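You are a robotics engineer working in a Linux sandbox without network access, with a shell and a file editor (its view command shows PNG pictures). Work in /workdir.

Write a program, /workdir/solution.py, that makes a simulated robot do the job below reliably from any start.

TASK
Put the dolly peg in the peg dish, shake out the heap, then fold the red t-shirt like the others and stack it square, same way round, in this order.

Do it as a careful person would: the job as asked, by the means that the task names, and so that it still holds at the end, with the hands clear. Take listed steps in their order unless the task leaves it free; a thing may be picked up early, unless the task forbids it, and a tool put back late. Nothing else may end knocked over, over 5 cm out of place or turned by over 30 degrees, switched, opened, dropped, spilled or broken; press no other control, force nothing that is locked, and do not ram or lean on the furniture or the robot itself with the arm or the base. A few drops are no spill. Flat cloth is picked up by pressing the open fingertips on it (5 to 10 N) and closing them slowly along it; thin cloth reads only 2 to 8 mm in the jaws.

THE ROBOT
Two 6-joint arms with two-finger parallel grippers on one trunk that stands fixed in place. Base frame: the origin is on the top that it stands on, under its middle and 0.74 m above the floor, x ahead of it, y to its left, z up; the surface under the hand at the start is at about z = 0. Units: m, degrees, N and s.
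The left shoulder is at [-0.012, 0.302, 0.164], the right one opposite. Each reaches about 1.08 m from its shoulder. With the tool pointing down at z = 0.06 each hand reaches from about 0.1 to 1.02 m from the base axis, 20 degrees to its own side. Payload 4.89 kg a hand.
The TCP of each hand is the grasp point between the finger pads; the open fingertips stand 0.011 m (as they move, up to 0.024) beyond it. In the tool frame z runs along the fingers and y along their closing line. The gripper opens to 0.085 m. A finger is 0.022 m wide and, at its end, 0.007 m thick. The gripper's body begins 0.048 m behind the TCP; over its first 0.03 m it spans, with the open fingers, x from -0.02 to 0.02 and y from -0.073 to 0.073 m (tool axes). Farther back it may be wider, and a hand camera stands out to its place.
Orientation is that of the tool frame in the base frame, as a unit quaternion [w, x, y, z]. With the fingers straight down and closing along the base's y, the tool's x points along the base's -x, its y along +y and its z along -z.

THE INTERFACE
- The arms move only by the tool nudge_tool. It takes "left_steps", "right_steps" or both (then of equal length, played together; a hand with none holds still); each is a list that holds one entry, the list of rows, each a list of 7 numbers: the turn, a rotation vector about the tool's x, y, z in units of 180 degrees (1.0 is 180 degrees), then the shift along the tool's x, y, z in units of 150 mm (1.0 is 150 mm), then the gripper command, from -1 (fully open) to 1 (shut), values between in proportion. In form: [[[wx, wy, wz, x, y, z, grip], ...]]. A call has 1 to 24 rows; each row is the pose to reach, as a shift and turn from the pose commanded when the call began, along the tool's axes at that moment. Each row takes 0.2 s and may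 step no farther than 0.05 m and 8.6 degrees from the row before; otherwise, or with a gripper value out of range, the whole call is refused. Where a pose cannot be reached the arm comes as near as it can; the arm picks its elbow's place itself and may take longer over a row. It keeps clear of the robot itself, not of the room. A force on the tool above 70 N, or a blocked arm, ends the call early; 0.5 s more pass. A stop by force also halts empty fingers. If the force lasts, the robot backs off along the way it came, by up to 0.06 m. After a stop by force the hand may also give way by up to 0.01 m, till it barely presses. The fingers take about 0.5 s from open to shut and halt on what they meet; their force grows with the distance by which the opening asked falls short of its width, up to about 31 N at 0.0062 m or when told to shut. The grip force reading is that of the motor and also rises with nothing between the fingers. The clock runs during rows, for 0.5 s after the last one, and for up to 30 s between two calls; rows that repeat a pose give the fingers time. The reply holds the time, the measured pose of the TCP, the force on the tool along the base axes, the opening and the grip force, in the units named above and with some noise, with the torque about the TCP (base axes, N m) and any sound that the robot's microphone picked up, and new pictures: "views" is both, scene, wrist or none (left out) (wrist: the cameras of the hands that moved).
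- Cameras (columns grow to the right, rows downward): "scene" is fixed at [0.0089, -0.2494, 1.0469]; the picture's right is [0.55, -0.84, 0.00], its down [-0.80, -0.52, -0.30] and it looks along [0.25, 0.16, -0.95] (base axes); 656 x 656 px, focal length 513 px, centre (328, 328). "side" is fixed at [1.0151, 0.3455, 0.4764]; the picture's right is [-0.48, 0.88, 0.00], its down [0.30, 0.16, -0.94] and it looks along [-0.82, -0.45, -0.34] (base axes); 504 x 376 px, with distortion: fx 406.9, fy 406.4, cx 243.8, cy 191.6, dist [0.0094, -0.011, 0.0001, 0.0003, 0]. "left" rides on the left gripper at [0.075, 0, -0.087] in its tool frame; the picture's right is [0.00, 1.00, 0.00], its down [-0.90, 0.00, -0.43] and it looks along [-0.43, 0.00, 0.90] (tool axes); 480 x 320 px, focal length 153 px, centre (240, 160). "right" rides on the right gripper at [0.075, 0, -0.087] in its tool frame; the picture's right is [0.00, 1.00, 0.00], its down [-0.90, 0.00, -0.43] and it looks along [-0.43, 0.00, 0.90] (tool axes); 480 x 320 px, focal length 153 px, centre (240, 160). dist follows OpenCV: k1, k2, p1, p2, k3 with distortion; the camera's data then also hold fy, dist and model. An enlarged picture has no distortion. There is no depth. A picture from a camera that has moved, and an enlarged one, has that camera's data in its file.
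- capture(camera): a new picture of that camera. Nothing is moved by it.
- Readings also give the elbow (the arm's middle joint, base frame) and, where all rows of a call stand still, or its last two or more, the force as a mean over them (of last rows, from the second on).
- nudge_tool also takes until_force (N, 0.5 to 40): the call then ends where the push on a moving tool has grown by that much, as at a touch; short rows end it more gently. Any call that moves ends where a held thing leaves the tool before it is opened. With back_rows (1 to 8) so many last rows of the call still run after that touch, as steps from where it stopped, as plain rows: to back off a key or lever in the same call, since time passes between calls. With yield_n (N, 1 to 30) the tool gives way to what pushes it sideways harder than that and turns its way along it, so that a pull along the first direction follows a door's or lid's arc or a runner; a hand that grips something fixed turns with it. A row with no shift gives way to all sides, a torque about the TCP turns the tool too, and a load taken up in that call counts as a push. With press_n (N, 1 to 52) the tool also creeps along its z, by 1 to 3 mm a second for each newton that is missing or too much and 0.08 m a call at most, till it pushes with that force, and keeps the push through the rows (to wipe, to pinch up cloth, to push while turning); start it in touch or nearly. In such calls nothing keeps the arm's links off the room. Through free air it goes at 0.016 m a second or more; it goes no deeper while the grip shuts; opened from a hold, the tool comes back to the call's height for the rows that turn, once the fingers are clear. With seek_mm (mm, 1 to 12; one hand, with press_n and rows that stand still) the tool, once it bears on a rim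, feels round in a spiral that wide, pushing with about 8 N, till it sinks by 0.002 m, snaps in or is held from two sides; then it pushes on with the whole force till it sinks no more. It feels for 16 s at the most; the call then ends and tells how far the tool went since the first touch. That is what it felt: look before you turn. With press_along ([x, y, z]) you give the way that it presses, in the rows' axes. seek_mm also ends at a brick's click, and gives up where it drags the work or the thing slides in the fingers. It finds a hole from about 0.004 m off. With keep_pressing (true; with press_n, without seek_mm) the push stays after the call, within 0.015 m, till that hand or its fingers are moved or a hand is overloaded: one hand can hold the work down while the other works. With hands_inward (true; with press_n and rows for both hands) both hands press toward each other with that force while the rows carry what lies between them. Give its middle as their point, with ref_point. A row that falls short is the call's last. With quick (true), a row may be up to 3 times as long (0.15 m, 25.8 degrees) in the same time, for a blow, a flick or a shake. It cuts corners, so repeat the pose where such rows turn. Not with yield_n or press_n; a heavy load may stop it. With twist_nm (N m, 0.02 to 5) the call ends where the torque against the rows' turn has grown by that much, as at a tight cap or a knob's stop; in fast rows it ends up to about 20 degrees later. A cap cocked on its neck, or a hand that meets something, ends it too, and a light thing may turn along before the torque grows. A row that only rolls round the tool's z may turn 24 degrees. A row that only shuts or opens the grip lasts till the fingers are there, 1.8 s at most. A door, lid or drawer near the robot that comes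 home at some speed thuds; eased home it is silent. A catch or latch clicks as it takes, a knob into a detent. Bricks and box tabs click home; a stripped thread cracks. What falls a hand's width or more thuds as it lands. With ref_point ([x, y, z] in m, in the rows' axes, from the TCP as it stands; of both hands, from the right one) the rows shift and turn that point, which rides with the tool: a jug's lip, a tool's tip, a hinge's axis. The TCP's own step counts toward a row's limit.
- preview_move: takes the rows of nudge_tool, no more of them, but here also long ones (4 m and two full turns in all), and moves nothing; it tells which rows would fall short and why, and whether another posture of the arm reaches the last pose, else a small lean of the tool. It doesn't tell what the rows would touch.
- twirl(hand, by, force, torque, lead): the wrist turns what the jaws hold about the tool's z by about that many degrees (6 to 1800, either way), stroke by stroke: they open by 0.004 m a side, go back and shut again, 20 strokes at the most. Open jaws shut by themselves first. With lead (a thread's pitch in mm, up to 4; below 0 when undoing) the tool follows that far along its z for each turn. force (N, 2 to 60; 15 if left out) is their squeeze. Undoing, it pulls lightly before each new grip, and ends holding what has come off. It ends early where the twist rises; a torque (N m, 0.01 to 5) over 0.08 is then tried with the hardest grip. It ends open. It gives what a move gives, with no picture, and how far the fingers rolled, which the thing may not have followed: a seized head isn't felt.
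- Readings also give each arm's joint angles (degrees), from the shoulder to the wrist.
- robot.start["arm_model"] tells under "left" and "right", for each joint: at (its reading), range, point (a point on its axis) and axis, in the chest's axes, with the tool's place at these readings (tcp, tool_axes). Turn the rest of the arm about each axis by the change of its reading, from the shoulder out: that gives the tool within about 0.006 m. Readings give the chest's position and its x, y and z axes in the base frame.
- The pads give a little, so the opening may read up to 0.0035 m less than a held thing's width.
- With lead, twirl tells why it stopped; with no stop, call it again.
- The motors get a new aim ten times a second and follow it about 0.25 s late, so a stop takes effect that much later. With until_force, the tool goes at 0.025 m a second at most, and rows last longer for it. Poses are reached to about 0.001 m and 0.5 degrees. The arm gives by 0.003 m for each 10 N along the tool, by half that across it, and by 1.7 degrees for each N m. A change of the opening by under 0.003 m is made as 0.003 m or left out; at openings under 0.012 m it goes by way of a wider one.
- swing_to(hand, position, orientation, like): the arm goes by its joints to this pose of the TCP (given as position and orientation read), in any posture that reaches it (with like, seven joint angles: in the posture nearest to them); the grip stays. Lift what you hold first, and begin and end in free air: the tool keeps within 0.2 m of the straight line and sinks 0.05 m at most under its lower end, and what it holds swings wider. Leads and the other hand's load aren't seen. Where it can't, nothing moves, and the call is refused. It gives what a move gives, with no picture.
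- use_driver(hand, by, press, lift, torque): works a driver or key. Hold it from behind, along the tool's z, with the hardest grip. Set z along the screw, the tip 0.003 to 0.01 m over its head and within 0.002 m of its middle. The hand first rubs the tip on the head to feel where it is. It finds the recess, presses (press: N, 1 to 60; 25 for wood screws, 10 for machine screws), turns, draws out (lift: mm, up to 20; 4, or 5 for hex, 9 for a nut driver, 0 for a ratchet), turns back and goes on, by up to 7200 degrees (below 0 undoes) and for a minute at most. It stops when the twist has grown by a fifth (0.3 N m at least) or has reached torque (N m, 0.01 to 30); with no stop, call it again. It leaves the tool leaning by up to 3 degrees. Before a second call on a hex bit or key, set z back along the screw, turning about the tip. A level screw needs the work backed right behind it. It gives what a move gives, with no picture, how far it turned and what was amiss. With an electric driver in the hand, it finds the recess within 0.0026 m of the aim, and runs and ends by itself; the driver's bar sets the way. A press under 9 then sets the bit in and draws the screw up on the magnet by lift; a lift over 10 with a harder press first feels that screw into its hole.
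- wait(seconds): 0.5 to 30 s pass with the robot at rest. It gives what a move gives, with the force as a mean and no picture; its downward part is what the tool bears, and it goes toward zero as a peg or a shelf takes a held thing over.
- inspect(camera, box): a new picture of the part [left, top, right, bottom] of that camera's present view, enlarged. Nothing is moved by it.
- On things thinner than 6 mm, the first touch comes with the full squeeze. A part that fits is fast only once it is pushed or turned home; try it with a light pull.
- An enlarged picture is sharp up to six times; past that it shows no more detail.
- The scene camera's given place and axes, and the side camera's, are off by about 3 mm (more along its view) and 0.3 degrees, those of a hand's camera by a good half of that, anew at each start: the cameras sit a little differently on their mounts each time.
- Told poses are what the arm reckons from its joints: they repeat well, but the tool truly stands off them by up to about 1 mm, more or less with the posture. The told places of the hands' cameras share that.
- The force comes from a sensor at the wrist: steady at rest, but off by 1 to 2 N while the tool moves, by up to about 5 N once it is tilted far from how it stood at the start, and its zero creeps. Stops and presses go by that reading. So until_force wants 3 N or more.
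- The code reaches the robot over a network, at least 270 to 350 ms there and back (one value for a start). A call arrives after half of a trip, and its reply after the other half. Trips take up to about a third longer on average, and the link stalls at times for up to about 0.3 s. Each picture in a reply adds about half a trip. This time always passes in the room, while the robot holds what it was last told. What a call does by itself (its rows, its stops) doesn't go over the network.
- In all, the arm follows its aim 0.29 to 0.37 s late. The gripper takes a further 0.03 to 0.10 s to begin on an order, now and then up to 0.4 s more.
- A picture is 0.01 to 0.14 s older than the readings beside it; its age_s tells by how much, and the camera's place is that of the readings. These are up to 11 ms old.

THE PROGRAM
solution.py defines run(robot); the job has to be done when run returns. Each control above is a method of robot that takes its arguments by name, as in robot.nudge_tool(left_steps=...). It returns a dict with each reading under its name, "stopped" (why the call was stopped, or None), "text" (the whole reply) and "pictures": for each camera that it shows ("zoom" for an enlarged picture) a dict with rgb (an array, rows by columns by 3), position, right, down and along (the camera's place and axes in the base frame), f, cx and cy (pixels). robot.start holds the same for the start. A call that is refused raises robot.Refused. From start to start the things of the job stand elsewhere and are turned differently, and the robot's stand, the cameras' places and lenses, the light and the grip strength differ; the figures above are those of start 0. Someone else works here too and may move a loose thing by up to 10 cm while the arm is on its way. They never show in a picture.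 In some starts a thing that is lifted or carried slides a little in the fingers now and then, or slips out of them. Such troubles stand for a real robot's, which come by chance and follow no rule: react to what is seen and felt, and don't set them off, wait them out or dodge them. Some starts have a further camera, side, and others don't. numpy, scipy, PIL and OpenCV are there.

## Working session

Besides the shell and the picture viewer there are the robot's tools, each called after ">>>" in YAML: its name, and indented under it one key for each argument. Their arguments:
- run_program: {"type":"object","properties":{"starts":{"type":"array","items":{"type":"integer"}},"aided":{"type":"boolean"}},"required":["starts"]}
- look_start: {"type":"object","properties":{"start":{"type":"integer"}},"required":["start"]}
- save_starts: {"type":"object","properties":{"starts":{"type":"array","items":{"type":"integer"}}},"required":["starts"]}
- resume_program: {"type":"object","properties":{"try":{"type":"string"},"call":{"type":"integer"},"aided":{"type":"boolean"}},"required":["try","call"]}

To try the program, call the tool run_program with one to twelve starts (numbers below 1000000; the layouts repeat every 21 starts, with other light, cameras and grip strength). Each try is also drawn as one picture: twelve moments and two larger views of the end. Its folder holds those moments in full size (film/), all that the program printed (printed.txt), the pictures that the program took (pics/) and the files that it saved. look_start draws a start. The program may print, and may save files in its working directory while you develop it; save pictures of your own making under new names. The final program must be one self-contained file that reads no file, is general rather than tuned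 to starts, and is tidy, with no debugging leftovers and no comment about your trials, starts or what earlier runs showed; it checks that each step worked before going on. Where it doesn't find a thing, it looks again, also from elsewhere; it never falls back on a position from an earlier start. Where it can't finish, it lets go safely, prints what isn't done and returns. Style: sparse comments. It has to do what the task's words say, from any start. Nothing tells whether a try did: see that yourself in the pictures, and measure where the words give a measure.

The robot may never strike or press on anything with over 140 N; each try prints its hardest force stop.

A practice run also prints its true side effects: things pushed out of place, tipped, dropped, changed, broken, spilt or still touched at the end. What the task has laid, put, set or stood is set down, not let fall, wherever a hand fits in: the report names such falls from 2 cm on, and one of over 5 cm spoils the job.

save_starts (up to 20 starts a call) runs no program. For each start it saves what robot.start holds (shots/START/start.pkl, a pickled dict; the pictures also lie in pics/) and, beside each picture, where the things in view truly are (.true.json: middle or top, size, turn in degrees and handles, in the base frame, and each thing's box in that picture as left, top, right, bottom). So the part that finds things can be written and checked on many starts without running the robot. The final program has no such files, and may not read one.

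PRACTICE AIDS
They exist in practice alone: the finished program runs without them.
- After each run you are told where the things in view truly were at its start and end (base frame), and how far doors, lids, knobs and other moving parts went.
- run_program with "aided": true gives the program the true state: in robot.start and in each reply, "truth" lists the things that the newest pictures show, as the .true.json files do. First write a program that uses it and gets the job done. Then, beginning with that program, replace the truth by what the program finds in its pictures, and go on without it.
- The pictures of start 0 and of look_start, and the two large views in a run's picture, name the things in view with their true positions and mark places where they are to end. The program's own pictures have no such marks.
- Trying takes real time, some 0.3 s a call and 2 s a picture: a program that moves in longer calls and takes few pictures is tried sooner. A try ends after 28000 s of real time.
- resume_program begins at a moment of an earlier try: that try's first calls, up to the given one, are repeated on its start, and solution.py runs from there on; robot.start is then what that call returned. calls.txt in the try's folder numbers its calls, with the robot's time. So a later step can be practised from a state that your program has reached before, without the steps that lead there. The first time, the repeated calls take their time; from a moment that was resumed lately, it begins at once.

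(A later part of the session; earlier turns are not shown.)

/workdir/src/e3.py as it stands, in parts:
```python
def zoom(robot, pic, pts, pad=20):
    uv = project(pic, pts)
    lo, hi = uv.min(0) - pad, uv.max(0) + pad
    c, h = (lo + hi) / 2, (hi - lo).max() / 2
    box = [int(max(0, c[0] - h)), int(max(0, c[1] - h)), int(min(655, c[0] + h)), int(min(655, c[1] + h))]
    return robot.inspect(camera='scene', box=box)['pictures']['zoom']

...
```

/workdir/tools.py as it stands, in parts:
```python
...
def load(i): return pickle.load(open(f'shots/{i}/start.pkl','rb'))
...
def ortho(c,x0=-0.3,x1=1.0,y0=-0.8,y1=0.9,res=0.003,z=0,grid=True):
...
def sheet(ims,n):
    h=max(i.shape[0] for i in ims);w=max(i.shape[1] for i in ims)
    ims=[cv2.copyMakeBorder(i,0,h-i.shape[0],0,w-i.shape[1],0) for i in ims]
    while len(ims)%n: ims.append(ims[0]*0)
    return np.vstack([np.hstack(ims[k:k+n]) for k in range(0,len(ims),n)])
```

```bash
cd /workdir; cat src/x2.py src/e8.py src/e9.py; cat tools.py dev.py; cat lay.json | head -c 4000
```

```text
import time
class Shim:
    def __init__(s, robot):
        s.r = robot; s.start = {**MODEL, **robot.start}
    def __getattr__(s, n): return getattr(s.r, n)

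class X:
    def __init__(s, robot):
        s.a = Arms(Shim(robot)); s.t0 = time.time(); s.M = Matcher()
    def log(s, t):
        a = s.a
        print(t, 'r%.0f s%.1f' % (time.time() - s.t0, a.now['time_s']), *[(a.place(h).round(3).tolist(), a.force(h)[2], a.opening(h)) for h in HANDS])
    def park(s, h, swing=20):
        arm = s.a.arm[h]
        xy = arm.base[:2] + 0.45 * towards(SIDE[h] * swing - SIDE[h] * 17)
        return pose(xy, 0.35, arm.easy_yaw(xy), s.a.aim[h][6])
    def look(s, c, r=0.3, h='left', z=0.004, H=None):
        a = s.a; arm = a.arm[h]; H = H or max(1.75 * r, 0.25)
        d = np.array(c) - arm.base[:2]; rho = norm(d); d = d / rho
        out = np.clip(rho - 0.18 * H, 0.3, 0.42)
        lean = np.degrees(np.arctan2(rho - out, H)) - 10
        p = pose([0, 0], 0, heading(d), a.aim[h][6], d * lean)
        p[:3] = at_height(arm.base[:2] + d * out, H) - tool_turn(p).apply([0.075, 0, -0.087])[0]
        a.go({h: [p], OTHER[h]: [s.park(OTHER[h])]}, rest=1)
        v = View(a.call('capture', camera=h)['pictures'][h])
        uv = v.pixel(at_height(np.array(c) + r * towards(np.arange(0, 360, 20)), 0))
        lo, hi = np.clip(uv.min(0), 0, v.size - 1), np.clip(uv.max(0), 0, v.size - 1)
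        s.v = View(a.call('inspect', camera=h, box=[int(t) for t in (*lo, *hi)])['pictures']['zoom'])
        for k in HANDS: a.true_up(k)
        s.o = s.v.outlines(s.v.red(), z)[0]
        sh = [x for x in a.now.get('truth', []) if x['name'] == 'red t-shirt']
        print('look', np.round(np.hstack(s.o.box()), 3), [{k: x[k] for k in ('own_corners', 'neck', 'lies_open', 'top_z')} for x in sh])
        return s.o
    def jaws(s, h):
        s.a.call('inspect', camera=h, box=[170, 125, 310, 235])
    def yaw(s, h, xy, d):
        near = s.a.arm[h].easy_yaw(xy)
        return near + wrap(heading(d) - 90 - near, 180)
    def pinch(s, spec, opening=0.035, clear=0.009, press=7, show=True):
        a = s.a
        ways = {h: [pose(p, 0.11, s.yaw(h, p, d), opening), pose(p, tip_reach(opening) + clear, s.yaw(h, p, d), opening)] for h, (p, d) in spec.items()}
        for h in HANDS:
            if h not in ways: ways[h] = [s.park(h)] * 2
        print('gap', a.clearance({h: a.arm[h].leaned(t) for h, t in a.track(ways).items()}).min().round(3), [a.arm[h].leaned(w[-1])[0, 4:6].round() for h, w in ways.items()])
        a.go(ways)
        a.play({h: [a.aim[h]] * 4 + [changed(a.aim[h], opening=0)] for h in spec}, press_n=press)
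        s.log('pinched')
        if show:
            for h in spec: s.jaws(h)
    def fold(s, h, p, q, top=0.0, style='sweep', rise=0.6):
        a = s.a; d = unit(q - p); r = norm(q - p) / 2; a0 = a.aim[h]
        lean = 40 * (style == 'lean')
        z1 = (0.036 if lean else 0.030) + top
        qq = q + d * 0.024 * np.sin(np.radians(lean))
        way = [changed(a0, p + (qq - p) * (1 - np.cos(t)) / 2, a0[2] + (z1 - a0[2]) * t / np.pi + rise * r * np.sin(t), lean=-d * lean * t / np.pi) for t in np.linspace(0, np.pi, 7)[1:]]
        a.go({h: way}, step=0.03, rest=1)
        s.jaws(h)
        e = a.aim[h]
        a.go({h: [changed(e, opening=0.022), changed(e, opening=0.022), changed(e, e[:2] + d * 0.03, z1 + 0.002 + 0.02 * bool(lean), opening=0.022), changed(e, e[:2] + d * 0.04, 0.1 + top, opening=0.022)]}, step=0.03)
        s.jaws(h)
    def side(s, P, w=100):
        if not hasattr(s, 'sv'): s.sv = View(s.a.call('capture', camera='side')['pictures']['side'])
        uv = s.sv.pixel(P)
        s.a.call('inspect', camera='side', box=[int(np.clip(v, 0, m)) for v, m in zip((*(uv - [w, w * .75]), *(uv + [w, w * .75])), (503, 375, 503, 375))])
    def scoop(s, spec, opening=0.04, lean=7, press=9):
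        a = s.a
        ways = {h: [pose(p, z, s.yaw(h, p, d), opening, -d * lean) for z in (0.11, 0.045)] for h, (p, d) in spec.items()}
        for h in HANDS:
            if h not in ways: ways[h] = [s.park(h)] * 2
        a.go(ways)
        a.play({h: [a.aim[h]] * 9 for h in spec}, press_n=press)
        s.log('pressed')
        for h in spec: s.jaws(h)
        a.play({h: [a.aim[h], changed(a.aim[h], opening=0)] for h in spec}, press_n=press)
        s.log('pinched')
        for h in spec: s.jaws(h)
def run(robot):
    e = X(robot); a = e.a
    hem, nape = np.array([0.27853751, 0.19846245]), np.array([0.69216016, 0.1854502])
    u = unit(nape - hem)
    h = 'right'
    e.pinch({h: (hem + 0.009 * u, -u)})
    a.go({h: [changed(a.aim[h], z=0.035), changed(a.aim[h], hem - 0.05 * u, 0.035)]})
    hem, nape = hem - 0.055 * u, nape - 0.055 * u
    e.fold(h, hem + 0.005 * u, nape - 0.015 * u, 0.008, 'lean', 0.7)
    o = e.look(nape - 0.09 * u, 0.17, z=0.004, H=0.4)
    e.side([*nape - 0.1 * u, 0.02])
    p = o.ring[np.argmin(norm(o.ring - nape))]
    h = 'right'
    e.scoop({h: (p - 0.014 * u, u)})
    q = a.aim[h]
    P, d = np.array([0.555, -0.202]), towards(181)
    yaw = q[3] + wrap(heading(d) - heading(-u))
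    a.go({h: [changed(q, q[:2] - 0.05 * u, 0.15), changed(q, q[:2] - 0.14 * u, 0.33, lean=(0, 0))]}, rest=2)
    e.side(a.place(h) - [0, 0, 0.13], 130)
    a.go({h: [changed(a.aim[h], P - d * 0.135, 0.33, yaw)]}, rest=3)
    e.side(a.place(h) - [0, 0, 0.13], 130)
    end = P + d * (0.115 - 0.016 - 0.004)
    q = a.aim[h]
    way = [changed(q, P - d * 0.13, 0.29), changed(q, P - d * 0.07, 0.235, lean=-d * 10), changed(q, P + d * 0.03, 0.15, lean=-d * 25), changed(q, end + d * 0.015, 0.09, lean=-d * 40)]
    a.go({h: way}, step=0.03, rest=1)
    e.jaws(h)
    q = a.aim[h]
    a.go({h: [changed(q, opening=0.024), changed(q, opening=0.024), changed(q, q[:2] + d * 0.03, 0.108, opening=0.024), changed(q, q[:2] + d * 0.04, 0.18, opening=0.024)]}, step=0.03)
    e.look(P, 0.17, 'right', 0.06, H=0.42)
    e.side([*P, 0.05], 80)
def run(robot):
    e = X(robot); a = e.a
    o = Outline(np.array([[0.278, .1], [0.278, .29], [.69, .29], [.69, .1]]))
    hem, nape = np.array([0.27853751, 0.19846245]), np.array([0.69216016, 0.1854502])
    u = unit(nape - hem); n = across(u)
    h = 'right'
    e.pinch({h: (hem + 0.009 * u, -u)}, show=False)
    q = a.aim[h]
    a.go({h: [changed(q, z=0.03), changed(q, hem - 0.035 * u, 0.03), changed(q, hem - 0.035 * u, 0.03, opening=0.022), changed(q, hem - 0.06 * u, 0.035, opening=0.022), changed(q, hem - 0.06 * u, 0.15, opening=0.022)]})
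    o = e.look([0.5, 0.19], 0.27, z=0.008)
    c = {h: o.farthest(u + SIDE[h] * n * 1.2) for h in HANDS}
    print(c)
    tilt = 12
    P0 = {h: pose(c[h] - SIDE[h] * n * 0.016 - u * 0.006, 0.12, -90 * SIDE[h] + heading(u), 0.04, -u * 6 - SIDE[h] * n * tilt) for h in HANDS}
    print('gap', a.clearance(P0))
    a.go({h: [changed(P0[h], P0[h][:2] + SIDE[h] * n * 0.05, 0.25), P0[h], changed(P0[h], z=0.045)] for h in HANDS})
    a.play({h: [a.aim[h]] * 9 + [changed(a.aim[h], opening=0)] for h in HANDS}, press_n=8)
    e.log('pinched')
    for h in HANDS: e.jaws(h)
    w = norm(a.place('left') - a.place('right')) + 0.004
    P, d = np.array([0.555, -0.202]), towards(181)
    def at(c, z, ang, lean=0, op=0):
        u = towards(ang); n = across(u)
        return {h: pose(c + SIDE[h] * n * w / 2, z, ang - 90 * SIDE[h], op, u * lean - SIDE[h] * n * tilt) for h in HANDS}
    def go(seq, **kw):
        ways = {h: [s[h] for s in seq] for h in HANDS}
        print('gap', a.clearance({h: a.arm[h].leaned(t) for h, t in a.track(ways).items()}).min().round(3))
        a.go(ways, **kw)
    m = (a.place('left') + a.place('right'))[:2] / 2
    go([at(m - 0.06 * u, 0.2, -2), at(m - 0.2 * u, 0.42, -2), at(m - 0.25 * u, 0.51, -2)], rest=2)
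    e.side([0.42, 0.19, 0.28], 170)
    go([at(P + d * 0.105, 0.51, 1)], rest=5)
    e.side([0.45, -0.2, 0.25], 150)
    go([at(P + d * 0.1, 0.47, 1), at(P - d * 0.115, 0.275, 1)], step=0.03)
    e.side([*P, 0.13], 100)
    end = P + d * 0.09
    go([at(P - d * 0.07, 0.255, 1, 5), at(P + d * 0.03, 0.17, 1, 20), at(end + d * 0.012, 0.095, 1, 35)], step=0.03, rest=1)
    for h in HANDS: e.jaws(h)
    go([at(end + d * 0.012, 0.095, 1, 35, 0.024)] * 2 + [at(end + d * 0.04, 0.11, 1, 35, 0.024), at(end + d * 0.05, 0.2, 1, 35, 0.024)], step=0.03)
    a.go({'left': [e.park('left')]})
    e.look(P, 0.17, 'right', 0.06, H=0.46)
    e.side([*P, 0.05], 80)
import pickle,json,numpy as np,cv2
def load(i): return pickle.load(open(f'shots/{i}/start.pkl','rb'))
def truth(i):
    T={}
    for c in ['scene','left','right','side']:
        try: t=json.load(open(f'shots/{i}/pics/000_{c}.true.json'))
        except: continue
        for x in t['things']: T.setdefault(x['name']+('T' if 'top' in x else ''),x)
    return T
def proj(c,P):
    d=np.asarray(P,float)-np.asarray(c['position'])
    z=d@np.asarray(c['along'])
    return np.stack([c['cx']+c['f']*(d@np.asarray(c['right']))/z,c['cy']+c.get('fy',c['f'])*(d@np.asarray(c['down']))/z],-1)
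def ortho(c,x0=-0.3,x1=1.0,y0=-0.8,y1=0.9,res=0.003,z=0,grid=True):
    xs=np.arange(x1,x0,-res);ys=np.arange(y1,y0,-res)
    X,Y=np.meshgrid(xs,ys,indexing='ij')
    uv=proj(c,np.stack([X,Y,X*0+z],-1)).astype(np.float32)
    im=cv2.remap(np.ascontiguousarray(c['rgb'][...,::-1]),uv[...,0]-.5,uv[...,1]-.5,cv2.INTER_LINEAR)
    if grid:
        for x in np.arange(np.ceil(x0*10)/10,x1,.1):
            for y in np.arange(np.ceil(y0*10)/10,y1,.1):
                cv2.circle(im,(int((y1-y)/res),int((x1-x)/res)),1 if abs(x)>.01 and abs(y)>.01 else 2,(255,255,255),-1)
    return im
def loadpic(path):
    c=json.load(open(path.replace('.png','.json')))
    c['rgb']=cv2.imread(path)[...,::-1].copy()
    for k in ('position','right','down','along'): c[k]=np.array(c[k])
    return c
def sheet(ims,n):
    h=max(i.shape[0] for i in ims);w=max(i.shape[1] for i in ims)
    ims=[cv2.copyMakeBorder(i,0,h-i.shape[0],0,w-i.shape[1],0) for i in ims]
    while len(ims)%n: ims.append(ims[0]*0)
    return np.vstack([np.hstack(ims[k:k+n]) for k in range(0,len(ims),n)])
import sys,glob,time
from tools import *
import os
def use(*parts):
    src=''.join(open(f'/workdir/src/{p}.py').read() for p in parts)
    g={'__name__':'sol'}; exec(compile(src,'sol','exec'),g); return g
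{"0": {"dish": [0.31, 0.09, -90.0], "peg": [0.318, 0.229, -53.0], "heap": [0.305, -0.455], "board": [0.31, 0.15, -90.0]}, "1": {"pile": [0.555, -0.202, 91.0], "linen": [0.556, -0.197, 90.0], "blue": [0.556, -0.194, 89.0], "dish": [0.308, -0.205, 62.0], "peg": [0.31, -0.331, -28.0], "heap": [0.359, 0.355], "board": [0.337, -0.208, 81.0]}, "2": {"pile": [0.289, -0.19, 45.0], "linen": [0.294, -0.188, 44.0], "blue": [0.297, -0.185, 42.0], "dish": [0.228, 0.051, 42.0], "peg": [0.101, -0.084, -136.0], "heap": [0.614, 0.416], "board": [0.183, 0.011, 42.0]}, "3": {"pile": [0.602, -0.26, 90.0], "linen": [0.603, -0.255, 88.0], "blue": [0.603, -0.25, 87.0], "dish": [0.382, -0.175, 96.0], "peg": [0.396, -0.307, 104.0], "heap": [0.295, 0.345], "board": [0.389, -0.235, 96.0]}, "4": {"peg": [0.022, -0.116, 116.0], "heap": [0.525, 0.367]}, "5": {"pile": [0.393, 0.046, 43.0], "linen": [0.397, 0.048, 42.0], "blue": [0.401, 0.052, 41.0], "dish": [0.27, 0.274, 113.0], "peg": [0.135, 0.116, -87.0], "heap": [0.602, 0.602], "board": [0.287, 0.252, 39.0]}, "6": {"pile": [0.603, -0.161, 95.0], "linen": [0.604, -0.156, 93.0], "blue": [0.601, -0.155, 92.0], "dish": [0.406, -0.177, 91.0], "peg": [0.435, -0.353, 95.0], "heap": [0.394, 0.281], "board": [0.407, -0.237, 91.0]}, "7": {"pile": [0.579, -0.178, 86.0], "linen": [0.581, -0.173, 84.0], "blue": [0.581, -0.166, 83.0], "dish": [0.338, -0.149, -167.0], "peg": [0.374, -0.268, -108.0], "heap": [0.418, 0.421], "board": [0.384, -0.145, 89.0]}, "8": {"pile": [0.424, -0.211, 89.0], "linen": [0.425, -0.206, 88.0], "blue": [0.425, -0.201, 86.0], "dish": [0.235, -0.127, 89.0], "peg": [0.234, -0.26, 97.0], "heap": [0.288, 0.374], "board": [0.234, -0.187, 89.0]}, "9": {"pile": [0.285, -0.189, 44.0], "blue": [0.293, -0.183, 42.0], "peg": [0.108, -0.081, -31.0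], "heap": [0.603, 0.442], "linen": [0.29, -0.187, 43.0], "dish": [0.188, -0.018, 41.0], "board": [0.143, -0.057, 41.0]}, "10": {"peg": [0.06, -0.108, 134.0], "heap": [0.458, 0.348], "pile": [0.213, -0.261, 54.0], "linen": [0.217, -0.257, 53.0], "blue": [0.213, -0.257, 52.0], "dish": [0.147, -0.056, 45.0]}, "11": {"pile": [0.585, -0.085, 90.0], "linen": [0.586, -0.08, 89.0], "blue": [0.586, -0.076, 87.0], "dish": [0.355, -0.118, -174.0], "peg": [0.341, -0.26, -84.0], "heap": [0.311, 0.466], "board": [0.375, -0.136, 77.0]}, "12": {"pile": [0.279, -0.222, 46.0], "linen": [0.283, -0.219, 45.0], "blue": [0.285, -0.216, 43.0], "dish": [0.199, -0.021, 34.0], "peg": [0.013, -0.153, -25.0], "heap": [0.54, 0.28], "board": [0.15, -0.055, 34.0]}, "13": {"pile": [0.586, -0.231, 86.0], "linen": [0.588, -0.226, 85.0], "blue": [0.588, -0.219, 84.0], "dish": [0.372, -0.159, 88.0], "peg": [0.347, -0.323, 24.0], "heap": [0.418, 0.38], "board": [0.37, -0.219, 88.0]}, "14": {"pile": [0.248, -0.225, 52.0], "linen": [0.252, -0.222, 50.0], "blue": [0.249, -0.221, 49.0], "dish": [0.134, -0.057, 45.0], "peg": [0.002, -0.178, -113.0], "heap": [0.491, 0.27]}, "15": {"pile": [0.228, -0.246, 43.0], "linen": [0.232, -0.244, 41.0], "blue": [0.236, -0.24, 40.0], "dish": [0.121, -0.075, 47.0], "peg": [0.007, -0.122, 150.0], "heap": [0.547, 0.282]}, "16": {"pile": [0.589, -0.233, 100.0], "linen": [0.59, -0.228, 99.0], "blue": [0.587, -0.231, 97.0], "dish": [0.381, -0.153, 92.0], "peg": [0.362, -0.341, 88.0], "heap": [0.421, 0.321], "board": [0.383, -0.213, 92.0]}, "17": {"peg": [0.056, -0.094, -105.0], "heap": [0.443, 0.362], "dish": [0.159, -0.03, 42.0]}, "18": {"pile": [0.533, -0.166, 101.0], "linen": [0.533, -0.161, 100.0], "blue": [0.531, -0.165, 99.0], "dish": [0.335, -0.086, 86.0], "peg": [0.299, -0.257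, 8.0], "heap": [0.278, 0.341], "board": [0.331, -0.146, 86.0]}, "19": {"pile": [0.549, -0.171, 89.0], "linen": [0.55, -0.166, 87.0], "blue": [0.55, -0.16, 86.0], "dish": [0.335, -0.137, 85.0], "peg": [0.3, -0.325, -70.0], "heap": [0.262, 0.367], "board": [0.33, -0.197, 85.0]}, "20": {"pile": [0.483, 0.091, 48.0], "linen": [0.488, 0.094, 47.0], "blue": [0.487, 0.097, 46.0], "dish": [0.341,
```

```bash
cd /workdir; cat mock.py; cat src/e6.py src/e7.py; cat t5.py; cat src/e5.py
```

```text
from dev import *
from scipy.spatial.transform import Rotation as R
from scipy.spatial import Delaunay
import scipy.sparse as sp
from scipy.sparse.csgraph import shortest_path
G=use('a_head','b_arms','c_view','d_shirt'); norm,unit,towards,across,at_height,Frame,View=[G[k] for k in 'norm unit towards across at_height Frame View'.split()]
class Refused(Exception): pass
class Cloth:
    def __init__(s,rng):
        P=G['PATTERN']; o=G['Outline'](P); B=[]
        for a,b in zip(P,np.roll(P,-1,0)):
            n=max(1,int(round(norm(b-a)/.022))); B+=[a+(b-a)*k/n for k in range(n)]
        I=[(x,y+.011*(i%2)) for i,x in enumerate(np.arange(0,.44,.019)) for y in np.arange(-.242,.24,.022)]
        U=np.array(B+[p for p in I if o.depth(p)>.011]); T=Delaunay(U).simplices
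        T=T[[o.depth(U[t].mean(0))>.001 for t in T]]
        E=np.unique(np.sort(np.vstack([T[:,[0,1]],T[:,[1,2]],T[:,[0,2]]]),1),axis=0)
        s.U,s.T,s.E=U,T,E; s.L=norm(U[E[:,0]]-U[E[:,1]]); n=len(U)
        s.D=sp.csr_matrix((np.r_[np.ones(len(E)),-np.ones(len(E))],(np.r_[np.arange(len(E)),np.arange(len(E))],E.T.ravel())),(len(E),n))
        s.Dt=(sp.diags(1.5/np.asarray(abs(s.D).sum(0)).ravel())@s.D.T).tocsr()
        d=norm(U[:,None]-U); s.geo=shortest_path(np.where(d<.06,d,0))
        s.X=at_height(U,0); s.V=0*s.X; s.rng=rng; s.held={}; s.still=0
    def step(s,grips,floor,n=8,dt=.025):
        if not s.held and s.still>3: return
        s.still=0 if s.held else s.still+1
        for k in range(n):
            X0=s.X; X=X0+(s.V*.7+[0,0,-4*dt])*dt+s.rng.normal(0,1e-4,X0.shape)*[.2,.2,1]
            fl=floor(X0[:,:2]); pins=[]
            for h,(ids,off) in s.held.items():
                a,b=grips[h]; pins.append((ids,a+(b-a)*(k+1)/n+off))
            for it in range(14):
                d=s.D@X; l=np.sqrt((d*d).sum(1))+1e-9
                X=X-s.Dt@(d*(1-s.L/l)[:,None])*.9
                if it%5==0:
                    for ids,p in pins:
                        r=X-p[0]; l=norm(r)+1e-9; X=p[0]+r*np.minimum(1,s.geo[ids[0]]*1.01/l)[:,None]
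                for ids,p in pins: X[ids]=p
                pen=np.maximum(fl-X[:,2],0); X[:,2]+=pen
                m=X[:,:2]-X0[:,:2]; X[:,:2]-=m*np.minimum(1,.8*pen/(norm(m)+1e-9))[:,None]
            s.V=(X-X0)/dt; s.X=X
class Mock:
    Refused=Refused
    def __init__(s,i,lay,flat=None,seed=0,verbose=True):
        st=load(i); s.rng=np.random.default_rng(seed+i); s.lay=lay; s.t=0; s.n=0; s.warn=[]; s.verbose=verbose; s.cloth_t=0
        s.p={h:np.array(st[h+'_position'],float) for h in ('left','right')}
        s.R={h:R.from_quat(np.roll(st[h+'_orientation'],-1)) for h in s.p}; s.o={h:.085 for h in s.p}
        s.scene=st['pictures']['scene']; s.c=Cloth(s.rng); s.pegheld=None; s.frames=[]; s.st=st
        s.start=st; s.A=G['Arms'](s); c=s.c
        if flat: c.X=at_height(Frame(flat[:2],flat[2]).world((c.U-G['MIDDLE'])*(1,flat[3])),0)
        else:
            c.X=at_height(Frame(lay['heap'],s.rng.uniform(0,360)).world(c.U-G['MIDDLE']),0); k=s.rng.integers(len(c.U)); c.held={'left':([k],np.zeros((1,3)))}
            way=np.vstack([np.linspace(c.X[k],[*lay['heap'],.55],14),np.linspace([*lay['heap'],.55],[*lay['heap'],.02],24)+s.rng.normal(0,.015,(24,3))])
            for a,b in zip(way,way[1:]): c.step({'left':(a,b)},lambda p:0*p[:,0])
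            c.held={}
            for _ in range(5): c.step({},lambda p:0*p[:,0])
        s.start={**st,**s.reply(),'pictures':{k:s.render(k) for k in ('scene','left','right')}}
    def w(s,t):
        s.warn.append((s.n,t))
        if s.verbose: print('   MOCK',s.n,t)
    def floor(s,p):
        l=np.abs(Frame(s.lay['pile'][:2],s.lay['pile'][2]).local(p)); return .05*((l[:,0]<.115)&(l[:,1]<.095))
    def reply(s,stopped=None,text=''):
        s.n+=1; r=dict(time_s=round(s.t,1),stopped=stopped,text=text,pictures={})
        for h in s.p:
            o=s.o[h] if s.o[h]>.016 else .016 if s.pegheld and s.pegheld[0]==h else max(s.o[h],.003*(h in s.c.held))
            r.update({h+'_position':s.p[h].round(4).tolist(),h+'_orientation':np.roll(s.R[h].as_quat(),1).tolist(),h+'_opening':o,h+'_wrist_force':[0,0,0],h+'_grasp_force':0})
        return r
    def poses(s):
        s.A.now.update(s.reply()); s.n-=1
        for h in s.p: s.A.sent[h][6]=s.o[h]; s.A.reread(h)
        return s.A.sent
    def nudge_tool(s,left_steps=None,right_steps=None,quick=False,press_n=None,until_force=None,views=None,**kw):
        rows={h:np.array(v[0]) for h,v in (('left',left_steps),('right',right_steps)) if v}
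        n=len(next(iter(rows.values()))); assert 1<=n<=24 and all(len(r)==n for r in rows.values())
        goal={h:(s.p[h]+s.R[h].apply(r[:,3:6]*.15),s.R[h]*R.from_rotvec(r[:,:3]*np.pi),(1-r[:,6])/2*.085) for h,r in rows.items()}
        for h,r in rows.items():
            k=3 if quick else 1; q=R.from_rotvec(np.vstack([[0,0,0],r[:,:3]])*np.pi)
            if norm(np.diff(np.vstack([[0,0,0],r[:,3:6]]),axis=0)).max()*.15>.05*k or np.degrees((q[:-1].inv()*q[1:]).magnitude()).max()>8.6*k or abs(r[:,6]).max()>1: raise Refused('row')
        stopped=None; c=s.c; sink=dict.fromkeys(rows,0)
        for k in range(n):
            tip=lambda h:s.p[h]+s.R[h].apply([0,0,.02]); old={h:tip(h) for h in s.p}
            for h,(P,Q,O) in goal.items():
                s.R[h]=Q[k]; s.p[h]=P[k].copy(); was=s.o[h]; s.o[h]=O[k]
                ground=s.floor(P[k][None,:2])[0]; low=P[k][2]+Q[k].apply([0,0,G['tip_reach'](O[k])])[2]-abs(Q[k].apply([0,1,0])[2])*O[k]/2-ground
                if press_n and low<.08: s.p[h][2]-=low-.002
                elif low<-.002 and not until_force: s.w('%s tips %.3f under'%(h,low))
                elif low<.002 and until_force and P[k][2]<old[h][2]+.02: s.p[h][2]-=low; stopped='the force on the tool changed by as much as was asked'
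                if O[k]<.012<=was:
                    l=s.R[h].inv().apply(c.X-tip(h)); ids=np.nonzero((abs(l[:,0])<.014)&(abs(l[:,1])<was/2)&(l[:,2]<.012))[0]
                    if len(ids): ids=ids[np.argsort(norm(l[ids]))]; c.held[h]=(ids,(c.X[ids]-tip(h))*.3); old[h]=tip(h)
                    elif norm(s.p[h][:2]-s.lay['peg'][:2])<.02 and s.p[h][2]<.04: s.pegheld=(h,s.lay['peg'][2]-s.poses()[h][3])
                if O[k]>.012: c.held.pop(h,None)
                if O[k]>.018 and s.pegheld and s.pegheld[0]==h: s.pegheld=None
            if s.pegheld: h=s.pegheld[0]; s.lay['peg']=[*s.p[h][:2],s.poses()[h][3]+s.pegheld[1]]
            c.step({h:(old[h],tip(h)) for h in s.p},s.floor); s.t+=.2; s.cloth_t+=.2*(c.still<4)
            ps=s.poses(); gap=s.A.clearance({})[0]
            if gap<0: s.w('gap %.3f'%gap)
            for h in rows:
                if s.A.arm[h].slack(ps[h])[0]<-.02: s.w(h+' reach')
                if abs(ps[h][3]-s.A.arm[h].solve(ps[h])['swing'][0])>170: s.w(h+' twist')
            if len(c.held)==2:
                over=norm(tip('left')-tip('right'))-c.geo[np.ix_(c.held['left'][0],c.held['right'][0])].min()
                if until_force and over>0: stopped='the force on the tool changed by as much as was asked'
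                if over>.05: s.w('overstretched %.3f'%over)
            if stopped: break
        if not c.held and c.still==4:
            off=[p for p in c.X if G['Outline'](s.lay['table']).depth(p[:2])<-.04] if s.n%3==0 else []
            if off: s.w('over edge %d'%len(off))
        s.t+=.8
        return s.reply(stopped)
    def wait(s,seconds): s.t+=seconds; return s.reply()
    def cam(s,name):
        if name in('scene','side'): return {k:s.scene[k] for k in s.scene if k!='rgb'},(656,656)
        q=s.R[name]
        return dict(position=s.p[name]+q.apply([.075,0,-.087]),right=q.apply([0,1,0]),down=q.apply(unit([-.9,0,-.43])),along=q.apply(unit([-.43,0,.9])),f=153,cx=240,cy=160),(480,320)
    def render(s,name,box=None):
        c,(W,H)=s.cam(name)
        if box is not None:
            assert all(isinstance(b,int) for b in box) and 0<=box[0]<box[2]<=W and 0<=box[1]<box[3]<=H,box
            k=min(W/(box[2]-box[0]),H/(box[3]-box[1])); c.update(f=c['f']*k,cx=W/2+(c['cx']-(box[0]+box[2])/2)*k,cy=H/2+(c['cy']-(box[1]+box[3])/2)*k)
        im=np.full((H,W,3),(150,135,120),np.uint8); c['rgb']=im; v=View(c); L=s.lay
        def px(P): return np.int32(np.clip(v.pixel(P),-2e4,2e4)*16)
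        def poly(P,col,z=None):
            P=P if z is None else at_height(P,z); d=(P-v.position)@v.axes[2]
            if d.max()<.03: return
            if d.min()<.03:
                Q=[]
                for a,b,u,w in zip(P,np.roll(P,-1,0),d-.03,np.roll(d,-1)-.03):
                    if u>0: Q.append(a)
                    if u*w<0: Q.append(a+(b-a)*u/(u-w))
                P=np.array(Q)
            cv2.fillPoly(im,[px(P)],col,shift=4)
        rect=lambda q,a,b:Frame(q[:2],q[2]).world(np.array([[1,1],[1,-1],[-1,-1],[-1,1]])*(a/2,b/2))
        poly(L['table'],(95,125,150),0); poly(rect(L['pile'],.246,.216),(150,100,60),.008); poly(rect(L['pile'],.229,.189),(20,50,80),.028); poly(rect(L['pile'],.229,.189),(160,130,35),.045)
        arc=lambda a,b:np.c_[-a*np.cos(np.linspace(-1.4,1.4,16)),b*np.sin(np.linspace(-1.4,1.4,16))]
        for a,b in((.05,.05),(.064,.062)): cv2.polylines(im,[px(at_height(Frame(L['pile'][:2],L['pile'][2]).world(arc(a,b)+[.11,0]),.048))],False,(120,95,25),2,shift=4)
        if 'board' in L: poly(rect(L['board'],.251,.072),(75,100,80),.008)
        poly(rect(L['dish'],.125,.066),(190,190,185),.03); poly(rect(L['peg'],.097,.016),(190,165,120),.016+(s.p[s.pegheld[0]][2]-.016 if s.pegheld else 0))
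        X=s.c.X
        for t in s.c.T: poly(X[t],(150,55,48))
        k=np.argmin(norm(s.c.U[s.c.T].mean(1)-[.37,0])); t=s.c.T[k]; a,b=s.c.U[t[1:]]-s.c.U[t[0]]
        if np.cross(X[t[1]]-X[t[0]],X[t[2]]-X[t[0]])@(v.position-X[t[0]])*(a[0]*b[1]-a[1]*b[0])>0:
            from scipy.interpolate import LinearNDInterpolator as LI
            for a,b in((.05,.048),(.064,.06)): cv2.polylines(im,[px(np.nan_to_num(LI(s.c.U,X)(arc(a,b)+[.428,0])))],False,(105,38,33),2,shift=4)
        ps=s.poses()
        for h in s.p:
            A,B=s.A.arm[h].capsules(ps[h])
            for j,(a,b,r) in enumerate(zip(A[0],B[0],G['Arm'].RADII)):
                if h==name and j>6: continue
                for p in np.linspace(a,b,14):
                    d=(p-v.position)@v.axes[2]
                    if d>.08: cv2.circle(im,tuple(int(t) for t in px(p)),int(16*v.f*r*.9/d),(110,150,180) if j<4 else (50,50,50),-1,shift=4)
        if name in s.p: poly(s.p[name]+s.R[name].apply([[0,.02+s.o[name]/2,.015],[0,-.02-s.o[name]/2,.015],[.02,-.08,-.07],[.02,.08,-.07]]),(15,15,15))
        c['rgb']=np.clip(im+s.rng.normal(0,2,im.shape),0,255).astype(np.uint8); s.t+=.4
        return c
    def capture(s,camera): return {**s.reply(),'pictures':{camera:s.render(camera)}}
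    def inspect(s,camera,box):
        p=s.render(camera,box); s.frames.append((s.n,p)); return {**s.reply(),'pictures':{'zoom':p}}
    def sheet(s,n=6,last=24):
        ims=[]
        for k,p in s.frames[-last:]:
            im=cv2.resize(p['rgb'][...,::-1],(300,int(300*p['rgb'].shape[0]/p['rgb'].shape[1]))); cv2.putText(im,str(k),(3,14),0,.5,(0,255,255),1); ims.append(im)
        cv2.imwrite('v/a.jpg',sheet(ims,n))
LAY1=dict(table=np.array([[.7,.57],[.7,-.93],[-.1,-.93],[-.1,.57]]),pile=[.555,-.202,181],dish=[.308,-.205,62],peg=[.31,-.331,-28],heap=[.359,.355])
if __name__=='__main__':
    import solution
    m=Mock(169,LAY1,flat=(.45,.23,-3,-1)); t=time.time()
    try: solution.run(m)
    finally: print(time.time()-t,m.t); m.sheet(6,30)
def run(robot):
    e = X(robot); a = e.a
    C = [0.44, 0.22]
    o = e.look(C)
    lie = e.M.fit(o)[0][1]
    u = lie.frame.axes[0]
    spec = {}
    for h in HANDS:
        p = lie.world(mark('shoulder', SIDE[h])); p = o.ring[np.argmin(norm(o.ring - p))]
        out = o.outward(p)
        spec[h] = (p - 0.007 * out, out)
    e.pinch(spec)
    w = norm(spec['left'][0] - spec['right'][0])
    at = lambda x, z, w, **kw: {h: changed(a.aim[h], [x, 0.19 + SIDE[h] * w / 2], z, **kw) for h in HANDS}
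    go = lambda seq, **kw: a.go({h: [s[h] for s in seq] for h in HANDS}, **kw)
    go([at(0.55, 0.2, w), at(0.36, 0.46, w)])
    for h in HANDS: e.jaws(h)
    a.call('capture', camera='side')
    go([at(0.22, 0.44, w), at(0.23, 0.38, w), at(0.62, 0.05, w), at(0.655, 0.03, w)], rest=1)
    for h in HANDS: e.jaws(h)
    go([at(0.655, 0.03, w, opening=0.022)] * 2 + [at(0.685, 0.032, w, opening=0.022), at(0.69, 0.12, w, opening=0.022)], step=0.03)
    o = e.look(C)
    fit, lie = e.M.fit(o, flat=True)[0]
    print('fit', fit, lie.numbers)
    F = Frame(lie.world(np.zeros(2)), lie.frame.angle)
    for side, h, style in ((1, 'left', 'sweep'), (-1, 'right', 'lean')):
        out = side * F.axes[1]
        for name in ('sleeve', 'hem'):
            if name == 'sleeve':
                n = F.axes.T @ unit(np.array([-0.38, side * 0.92]))
                p = F.world((mark('tip', side) * 0.6 + mark('cuff', side) * 0.4)); p = o.ring[np.argmin(norm(o.ring - p))]
                hand = h
            else:
                c = o.farthest(out - F.axes[0], F.world(mark('hem', side)), 0.08)
                p = c + 0.013 * F.axes[0]; p = o.ring[np.argmin(norm(o.ring - p))]
                hand = 'right'
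            n = o.outward(p) if name == 'sleeve' else out
            l = F.local(p) if name == 'sleeve' else np.array([0.013, side * 0.159])
            q = F.world([l[0], side * (2 * 0.094 + 0.012) - l[1]])
            e.pinch({hand: (p - 0.007 * n, n)})
            e.fold(hand, p - 0.007 * n, q + 0.007 * out, 0.004, style)
            o = e.look(C)
def run(robot):
    e = X(robot); a = e.a
    o = e.look([0.52, 0.19], 0.28, z=0.008)
    mid, ang, L, W = o.box()
    u = towards(wrap(ang, 180)); n = across(u)
    hem = o.farthest(-u, mid - u * L / 2, 0.03)
    hem = mid + u * ((hem - mid) @ u)
    nape = o.ring[np.argmin(norm(o.ring - (mid + u * L / 2)))]
    print(hem, nape)
    h = 'left'
    e.pinch({h: (nape - 0.009 * u, u)})
    e.fold(h, nape - 0.009 * u, hem + 0.009 * u, 0.008, 'lean', 0.7)
    a.call('capture', camera='side')
    o = e.look(hem + 0.1 * u, 0.17, z=0.012, H=0.4)
    p = o.ring[np.argmin(norm(o.ring - hem + 0.02 * u))]
    h = 'right'
    e.pinch({h: (p + 0.014 * u, u)}, opening=0.05, clear=0.02)
    q = a.aim[h]
    P, d = np.array([0.555, -0.202]), towards(181)
    yaw = q[3] + wrap(heading(d) - heading(-u))
    a.go({h: [changed(q, q[:2] + 0.05 * u, 0.15), changed(q, q[:2] + 0.14 * u, 0.33)]})
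    a.go({h: [changed(q, P - d * 0.135, 0.33, yaw)]}, rest=3)
    uv = View(robot.capture(camera='side')['pictures']['side']).pixel(a.place(h) - [0, 0, 0.15])
    a.call('inspect', camera='side', box=[int(np.clip(v, 0, m)) for v, m in zip((*(uv - [130, 100]), *(uv + [130, 100])), (503, 375, 503, 375))])
    end = P + d * (0.115 - 0.016 - 0.004)
    q = a.aim[h]
    way = [changed(q, P - d * 0.13, 0.29), changed(q, P - d * 0.07, 0.235, lean=-d * 10), changed(q, P + d * 0.03, 0.15, lean=-d * 25), changed(q, end + d * 0.015, 0.09, lean=-d * 40)]
    a.go({h: way}, step=0.03, rest=1)
    e.jaws(h)
    q = a.aim[h]
    a.go({h: [changed(q, opening=0.024), changed(q, opening=0.024), changed(q, q[:2] + d * 0.03, 0.108, opening=0.024), changed(q, q[:2] + d * 0.04, 0.18, opening=0.024)]}, step=0.03)
    e.look(P, 0.17, 'right', 0.06, H=0.42)
    uv = View(robot.capture(camera='side')['pictures']['side']).pixel([*P, 0.05])
    a.call('inspect', camera='side', box=[int(np.clip(v, 0, m)) for v, m in zip((*(uv - [80, 60]), *(uv + [80, 60])), (503, 375, 503, 375))])
from dev import *
globals().update(use('a_head','b_arms','c_view','d_shirt'))
class Rb: start=load(1)
A=Arms(Rb)
L=json.load(open('lay.json'))
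L['0']['pile']=[0.12,0.17,-90]; L['4']['pile']=[.24,-.225,45]; L['17']['pile']=[.235,-.225,45]
LEANS=np.vstack([[[0,0]]]+[r*towards(np.arange(n)*360/n) for r,n in((15,6),(30,12),(45,16))])
def gaps(pl,pr):
    (a,b),(c,d)=A.arm['left'].capsules(pl),A.arm['right'].capsules(pr); r=Arm.RADII
    return (segment_gaps(a[:,None,:,None],b[:,None,:,None],c[None,:,None],d[None,:,None])-r[:,None]-r).min((2,3))
def mast(h,p):
    a,b=A.arm[h].capsules(p); return (segment_gaps(a[:,2:,None],b[:,2:,None],A.MAST[:,0],A.MAST[:,1])-Arm.RADII[2:,None]-A.MAST_RADII).min((1,2))
for k in [0,1,8,11,16,5,20,2,9,12,14,15,10]:
    x,y,yaw=L[str(k)]['pile']; P=np.array([x,y]); d=towards(yaw+90); u=-d; out=[]
    for H in (1,-1):
        best=None
        for fl in itertools.product((1,-1),repeat=2):
            tot=0; det=[]
            for off,z,lean in ((.1,.5,0),(-.115,.275,0),(.1,.095,30)):
                c={}; ps={}
                for h,f in zip(HANDS,fl):
                    p=P+d*off+H*SIDE[h]*across(u)*.07; e=A.arm[h].easy_yaw(p)
                    q=np.tile(pose(p,z,e+wrap(heading(u)+90*f-e),0,u*lean),(len(LEANS),1)); q0=q.copy(); q[:,4:6]+=LEANS
                    q=A.arm[h].leaned(q); ps[h]=q
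                    c[h]=norm(q[:,4:6]-q0[:,4:6])+1000*(A.arm[h].slack(q)<-.002)+2000*np.maximum(.04-mast(h,q),0)+1000*(abs(q[:,3]-A.arm[h].solve(q)['swing'])>160)
                g=gaps(ps['left'],ps['right']); C=c['left'][:,None]+c['right']+2000*np.maximum(.04-g,0)
                i,j=np.unravel_index(C.argmin(),C.shape); tot+=C[i,j]; det.append('%d/%d/%.0f'%(c['left'][i],c['right'][j],g[i,j]*1000))
            if best is None or tot<best[0]: best=(round(tot),fl,det)
        out.append(best)
    print(k,out)

def run(robot):
    e = Exp(robot); a = e.a; k = e.k
    P = e.look('heap')
    c = P.mean(0)
    far, near = np.array([0.38, -0.02]), np.array([0.5, 0.51])
    line = unit(near - far)
    for n in range(2):
        if n == 0 and k % 4 == 0:
            p = c + [0.01 * (k / 4 - 1), 0]
            a.go({'left': [pose(p, 0.2, 20 * k - 80, 0.04), pose(p, 0.08, 20 * k - 80, 0.04), pose(p, 0.08, 20 * k - 80, 0)]})
            e.log('top')
        else:
            p, o = e.tip(P, towards(-150 + 22 * k) if n == 0 else -line)
            e.pinch({'left': (p, e.yaw('left', p, across(o)))}, clear=0.03 if n == 0 else 0.015)
        q = a.aim['left']
        top = 0.48 if n == 0 else 0.58
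        start = far + line * (0.1 if n == 0 else 0.02)
        a.go({'left': [changed(q, z=0.2), changed(q, start, top, yaw=-30)]})
        e.log('hang')
        q = a.aim['left']
        a.go({'left': [changed(q, start + line * 0.1, top - 0.1), changed(q, near, 0.035), changed(q, near, 0.035, opening=0.04), changed(q, near + line * 0.02, 0.15, opening=0.04)]})
        P = e.look('hung %d' % n)
    mid, line = np.array([0.45, 0.23]), np.array([0, 1.])
    for n in range(2):
        if n == 0:
            spots = {h: e.tip(P, SIDE[h] * unit(near - far)) for h in HANDS}
        else:
            K = np.array(e.T()['red t-shirt']['own_corners'])[:, :2]
            free = [i for i in range(4) if abs(K[i][0] - 0.27) > 0.05 or abs(K[i][1] - 0.23) < 0.18]
            i = max(free, key=lambda i: K[i][0])
            pair = sorted([K[i], K[i ^ 1]], key=lambda p: -p[1])
            print('pair', i, pair)
            spots = {}
            for h, t in zip(HANDS, pair):
                o = unit(t - P[norm(P - t) < 0.04].mean(0))
                spots[h] = (t - 0.016 * o, o)
        e.pinch({h: (p, e.yaw(h, p, across(o))) for h, (p, o) in spots.items()}, clear=0.015)
        w = e.stretch(mid, line, 0.45, min(norm(spots['left'][0] - spots['right'][0]) * 0.95, 0.44))
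        w -= 0.015
        at = lambda x, z, w=w, **kw: {h: changed(a.aim[h], [x, 0.23 + SIDE[h] * w / 2], z, **kw) for h in HANDS}
        if k % 3 == 0:
            seq = [at(0.45, z) for z in [0.45, .33, .33, .47, .47, .33, .33, .47, .47]]
        elif k % 3 == 1:
            seq = [at(x, 0.45) for x in [0.45, .57, .45, .33, .45, .57, .45, .33, .45]]
        else:
            seq = [at(0.45, z, ww) for z, ww in [(.45, w), (.45, w * .6), (.45, w * .6), (.5, w), (.4, w), (.4, w * .6), (.4, w * .6), (.5, w), (.45, w)]]
        a.play({h: [s[h] for s in seq] for h in HANDS}, quick=True)
        e.log('shaken')
        a.call('capture', camera='side')
        end = 0.27 if n == 0 else 0.25
        seq = [at(0.68, 0.44), at(0.66, 0.38), at(end, 0.035), at(end, 0.035, opening=0.04), at(end - 0.01, 0.15, opening=0.04)]
        a.go({h: [s[h] for s in seq] for h in HANDS})
        P = e.look('laid %d' % n)
```

```bash
cd /workdir; cat > t7.py <<'E'
from tools import *
ims=[]
for i in range(21):
    s=load(i); c=s['pictures']['scene']
    im=ortho(c,-0.2,1.0,-0.8,0.9,0.005)
    cv2.putText(im,str(i),(4,18),0,0.6,(0,255,255),2)
    ims.append(im)
cv2.imwrite('v/a.jpg',sheet(ims,5),[1,88])
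E
python t7.py; ls runs
```

```text
003_start1
004_start1
004_start16
004_start3
004_start6
005_start3
006_start3
008_start1
008_start106
008_start127
008_start148
008_start169
008_start190
008_start211
008_start22
008_start232
008_start43
008_start64
008_start85
009_start169
010_start169
011_start169
012_start169
```

View /workdir/v/a.jpg

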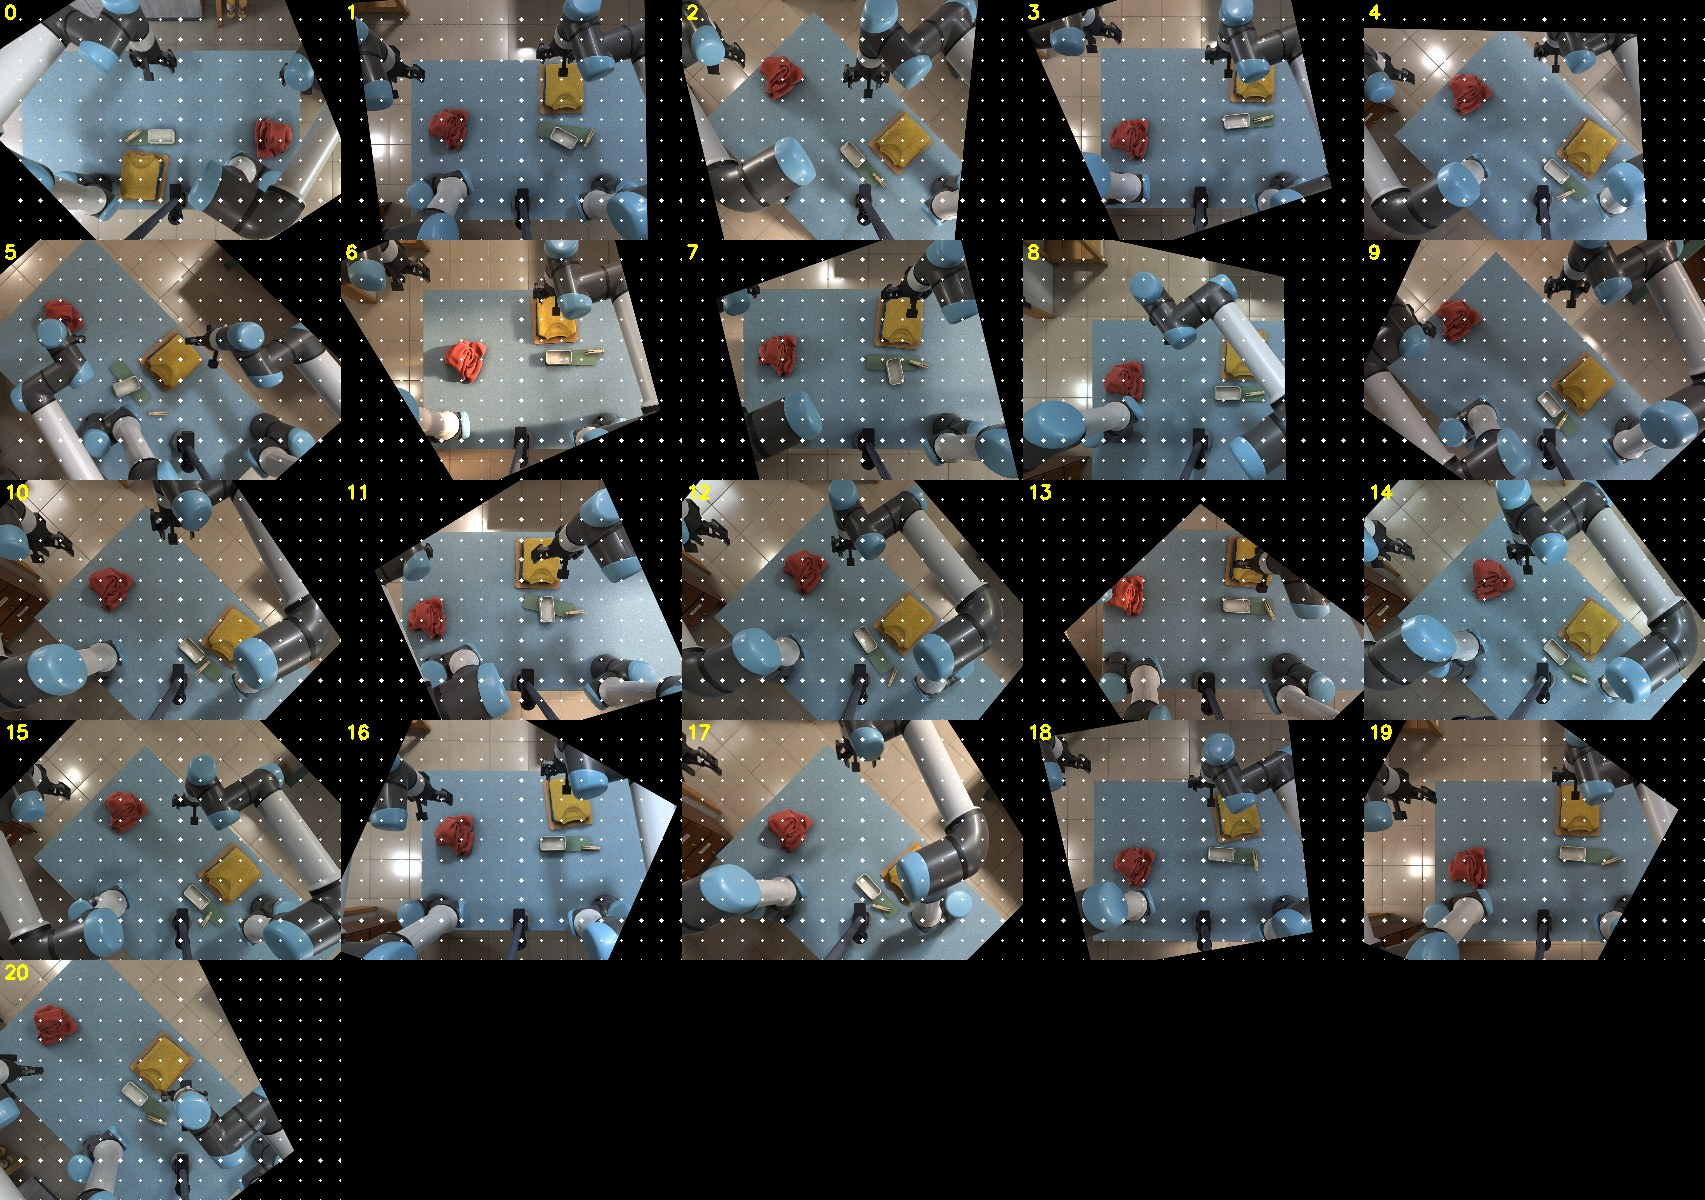

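```bash
cd /workdir; ls runs/008_start169/pics runs/004_start1/pics runs/012_start169/pics | grep png | tr '\n' ' '; cat > t7.py <<'E'
from tools import *
import glob
ims=[]
for d in sorted(glob.glob('runs/008*')):
    f=sorted(glob.glob(d+'/pics/*zoom.png'))
    for k in f[-2:]:
        ims.append(cv2.resize(cv2.imread(k),(420,int(420*cv2.imread(k).shape[0]/cv2.imread(k).shape[1]))))
cv2.imwrite('v/a.jpg',sheet(ims,4),[1,88])
E
python t7.py
```

```text
000_left.png 000_right.png 000_scene.png 000_side.png 001_scene.png 004_left.png 004_scene.png 005_side.png 006_scene.png 007_side.png 008_left.png 008_right.png 008_scene.png 013_left.png 013_right.png 013_scene.png 014_side.png 015_left.png 015_right.png 015_scene.png 000_left.png 000_right.png 000_scene.png 000_side.png 002_zoom.png 009_zoom.png 018_zoom.png 027_side.png 031_zoom.png 040_side.png 044_zoom.png 118_zoom.png 124_left.png 125_zoom.png 128_zoom.png 129_zoom.png 132_side.png 133_zoom.png 135_zoom.png 137_zoom.png 140_zoom.png 141_zoom.png 145_right.png 146_zoom.png 147_zoom.png 
```

View /workdir/v/a.jpg

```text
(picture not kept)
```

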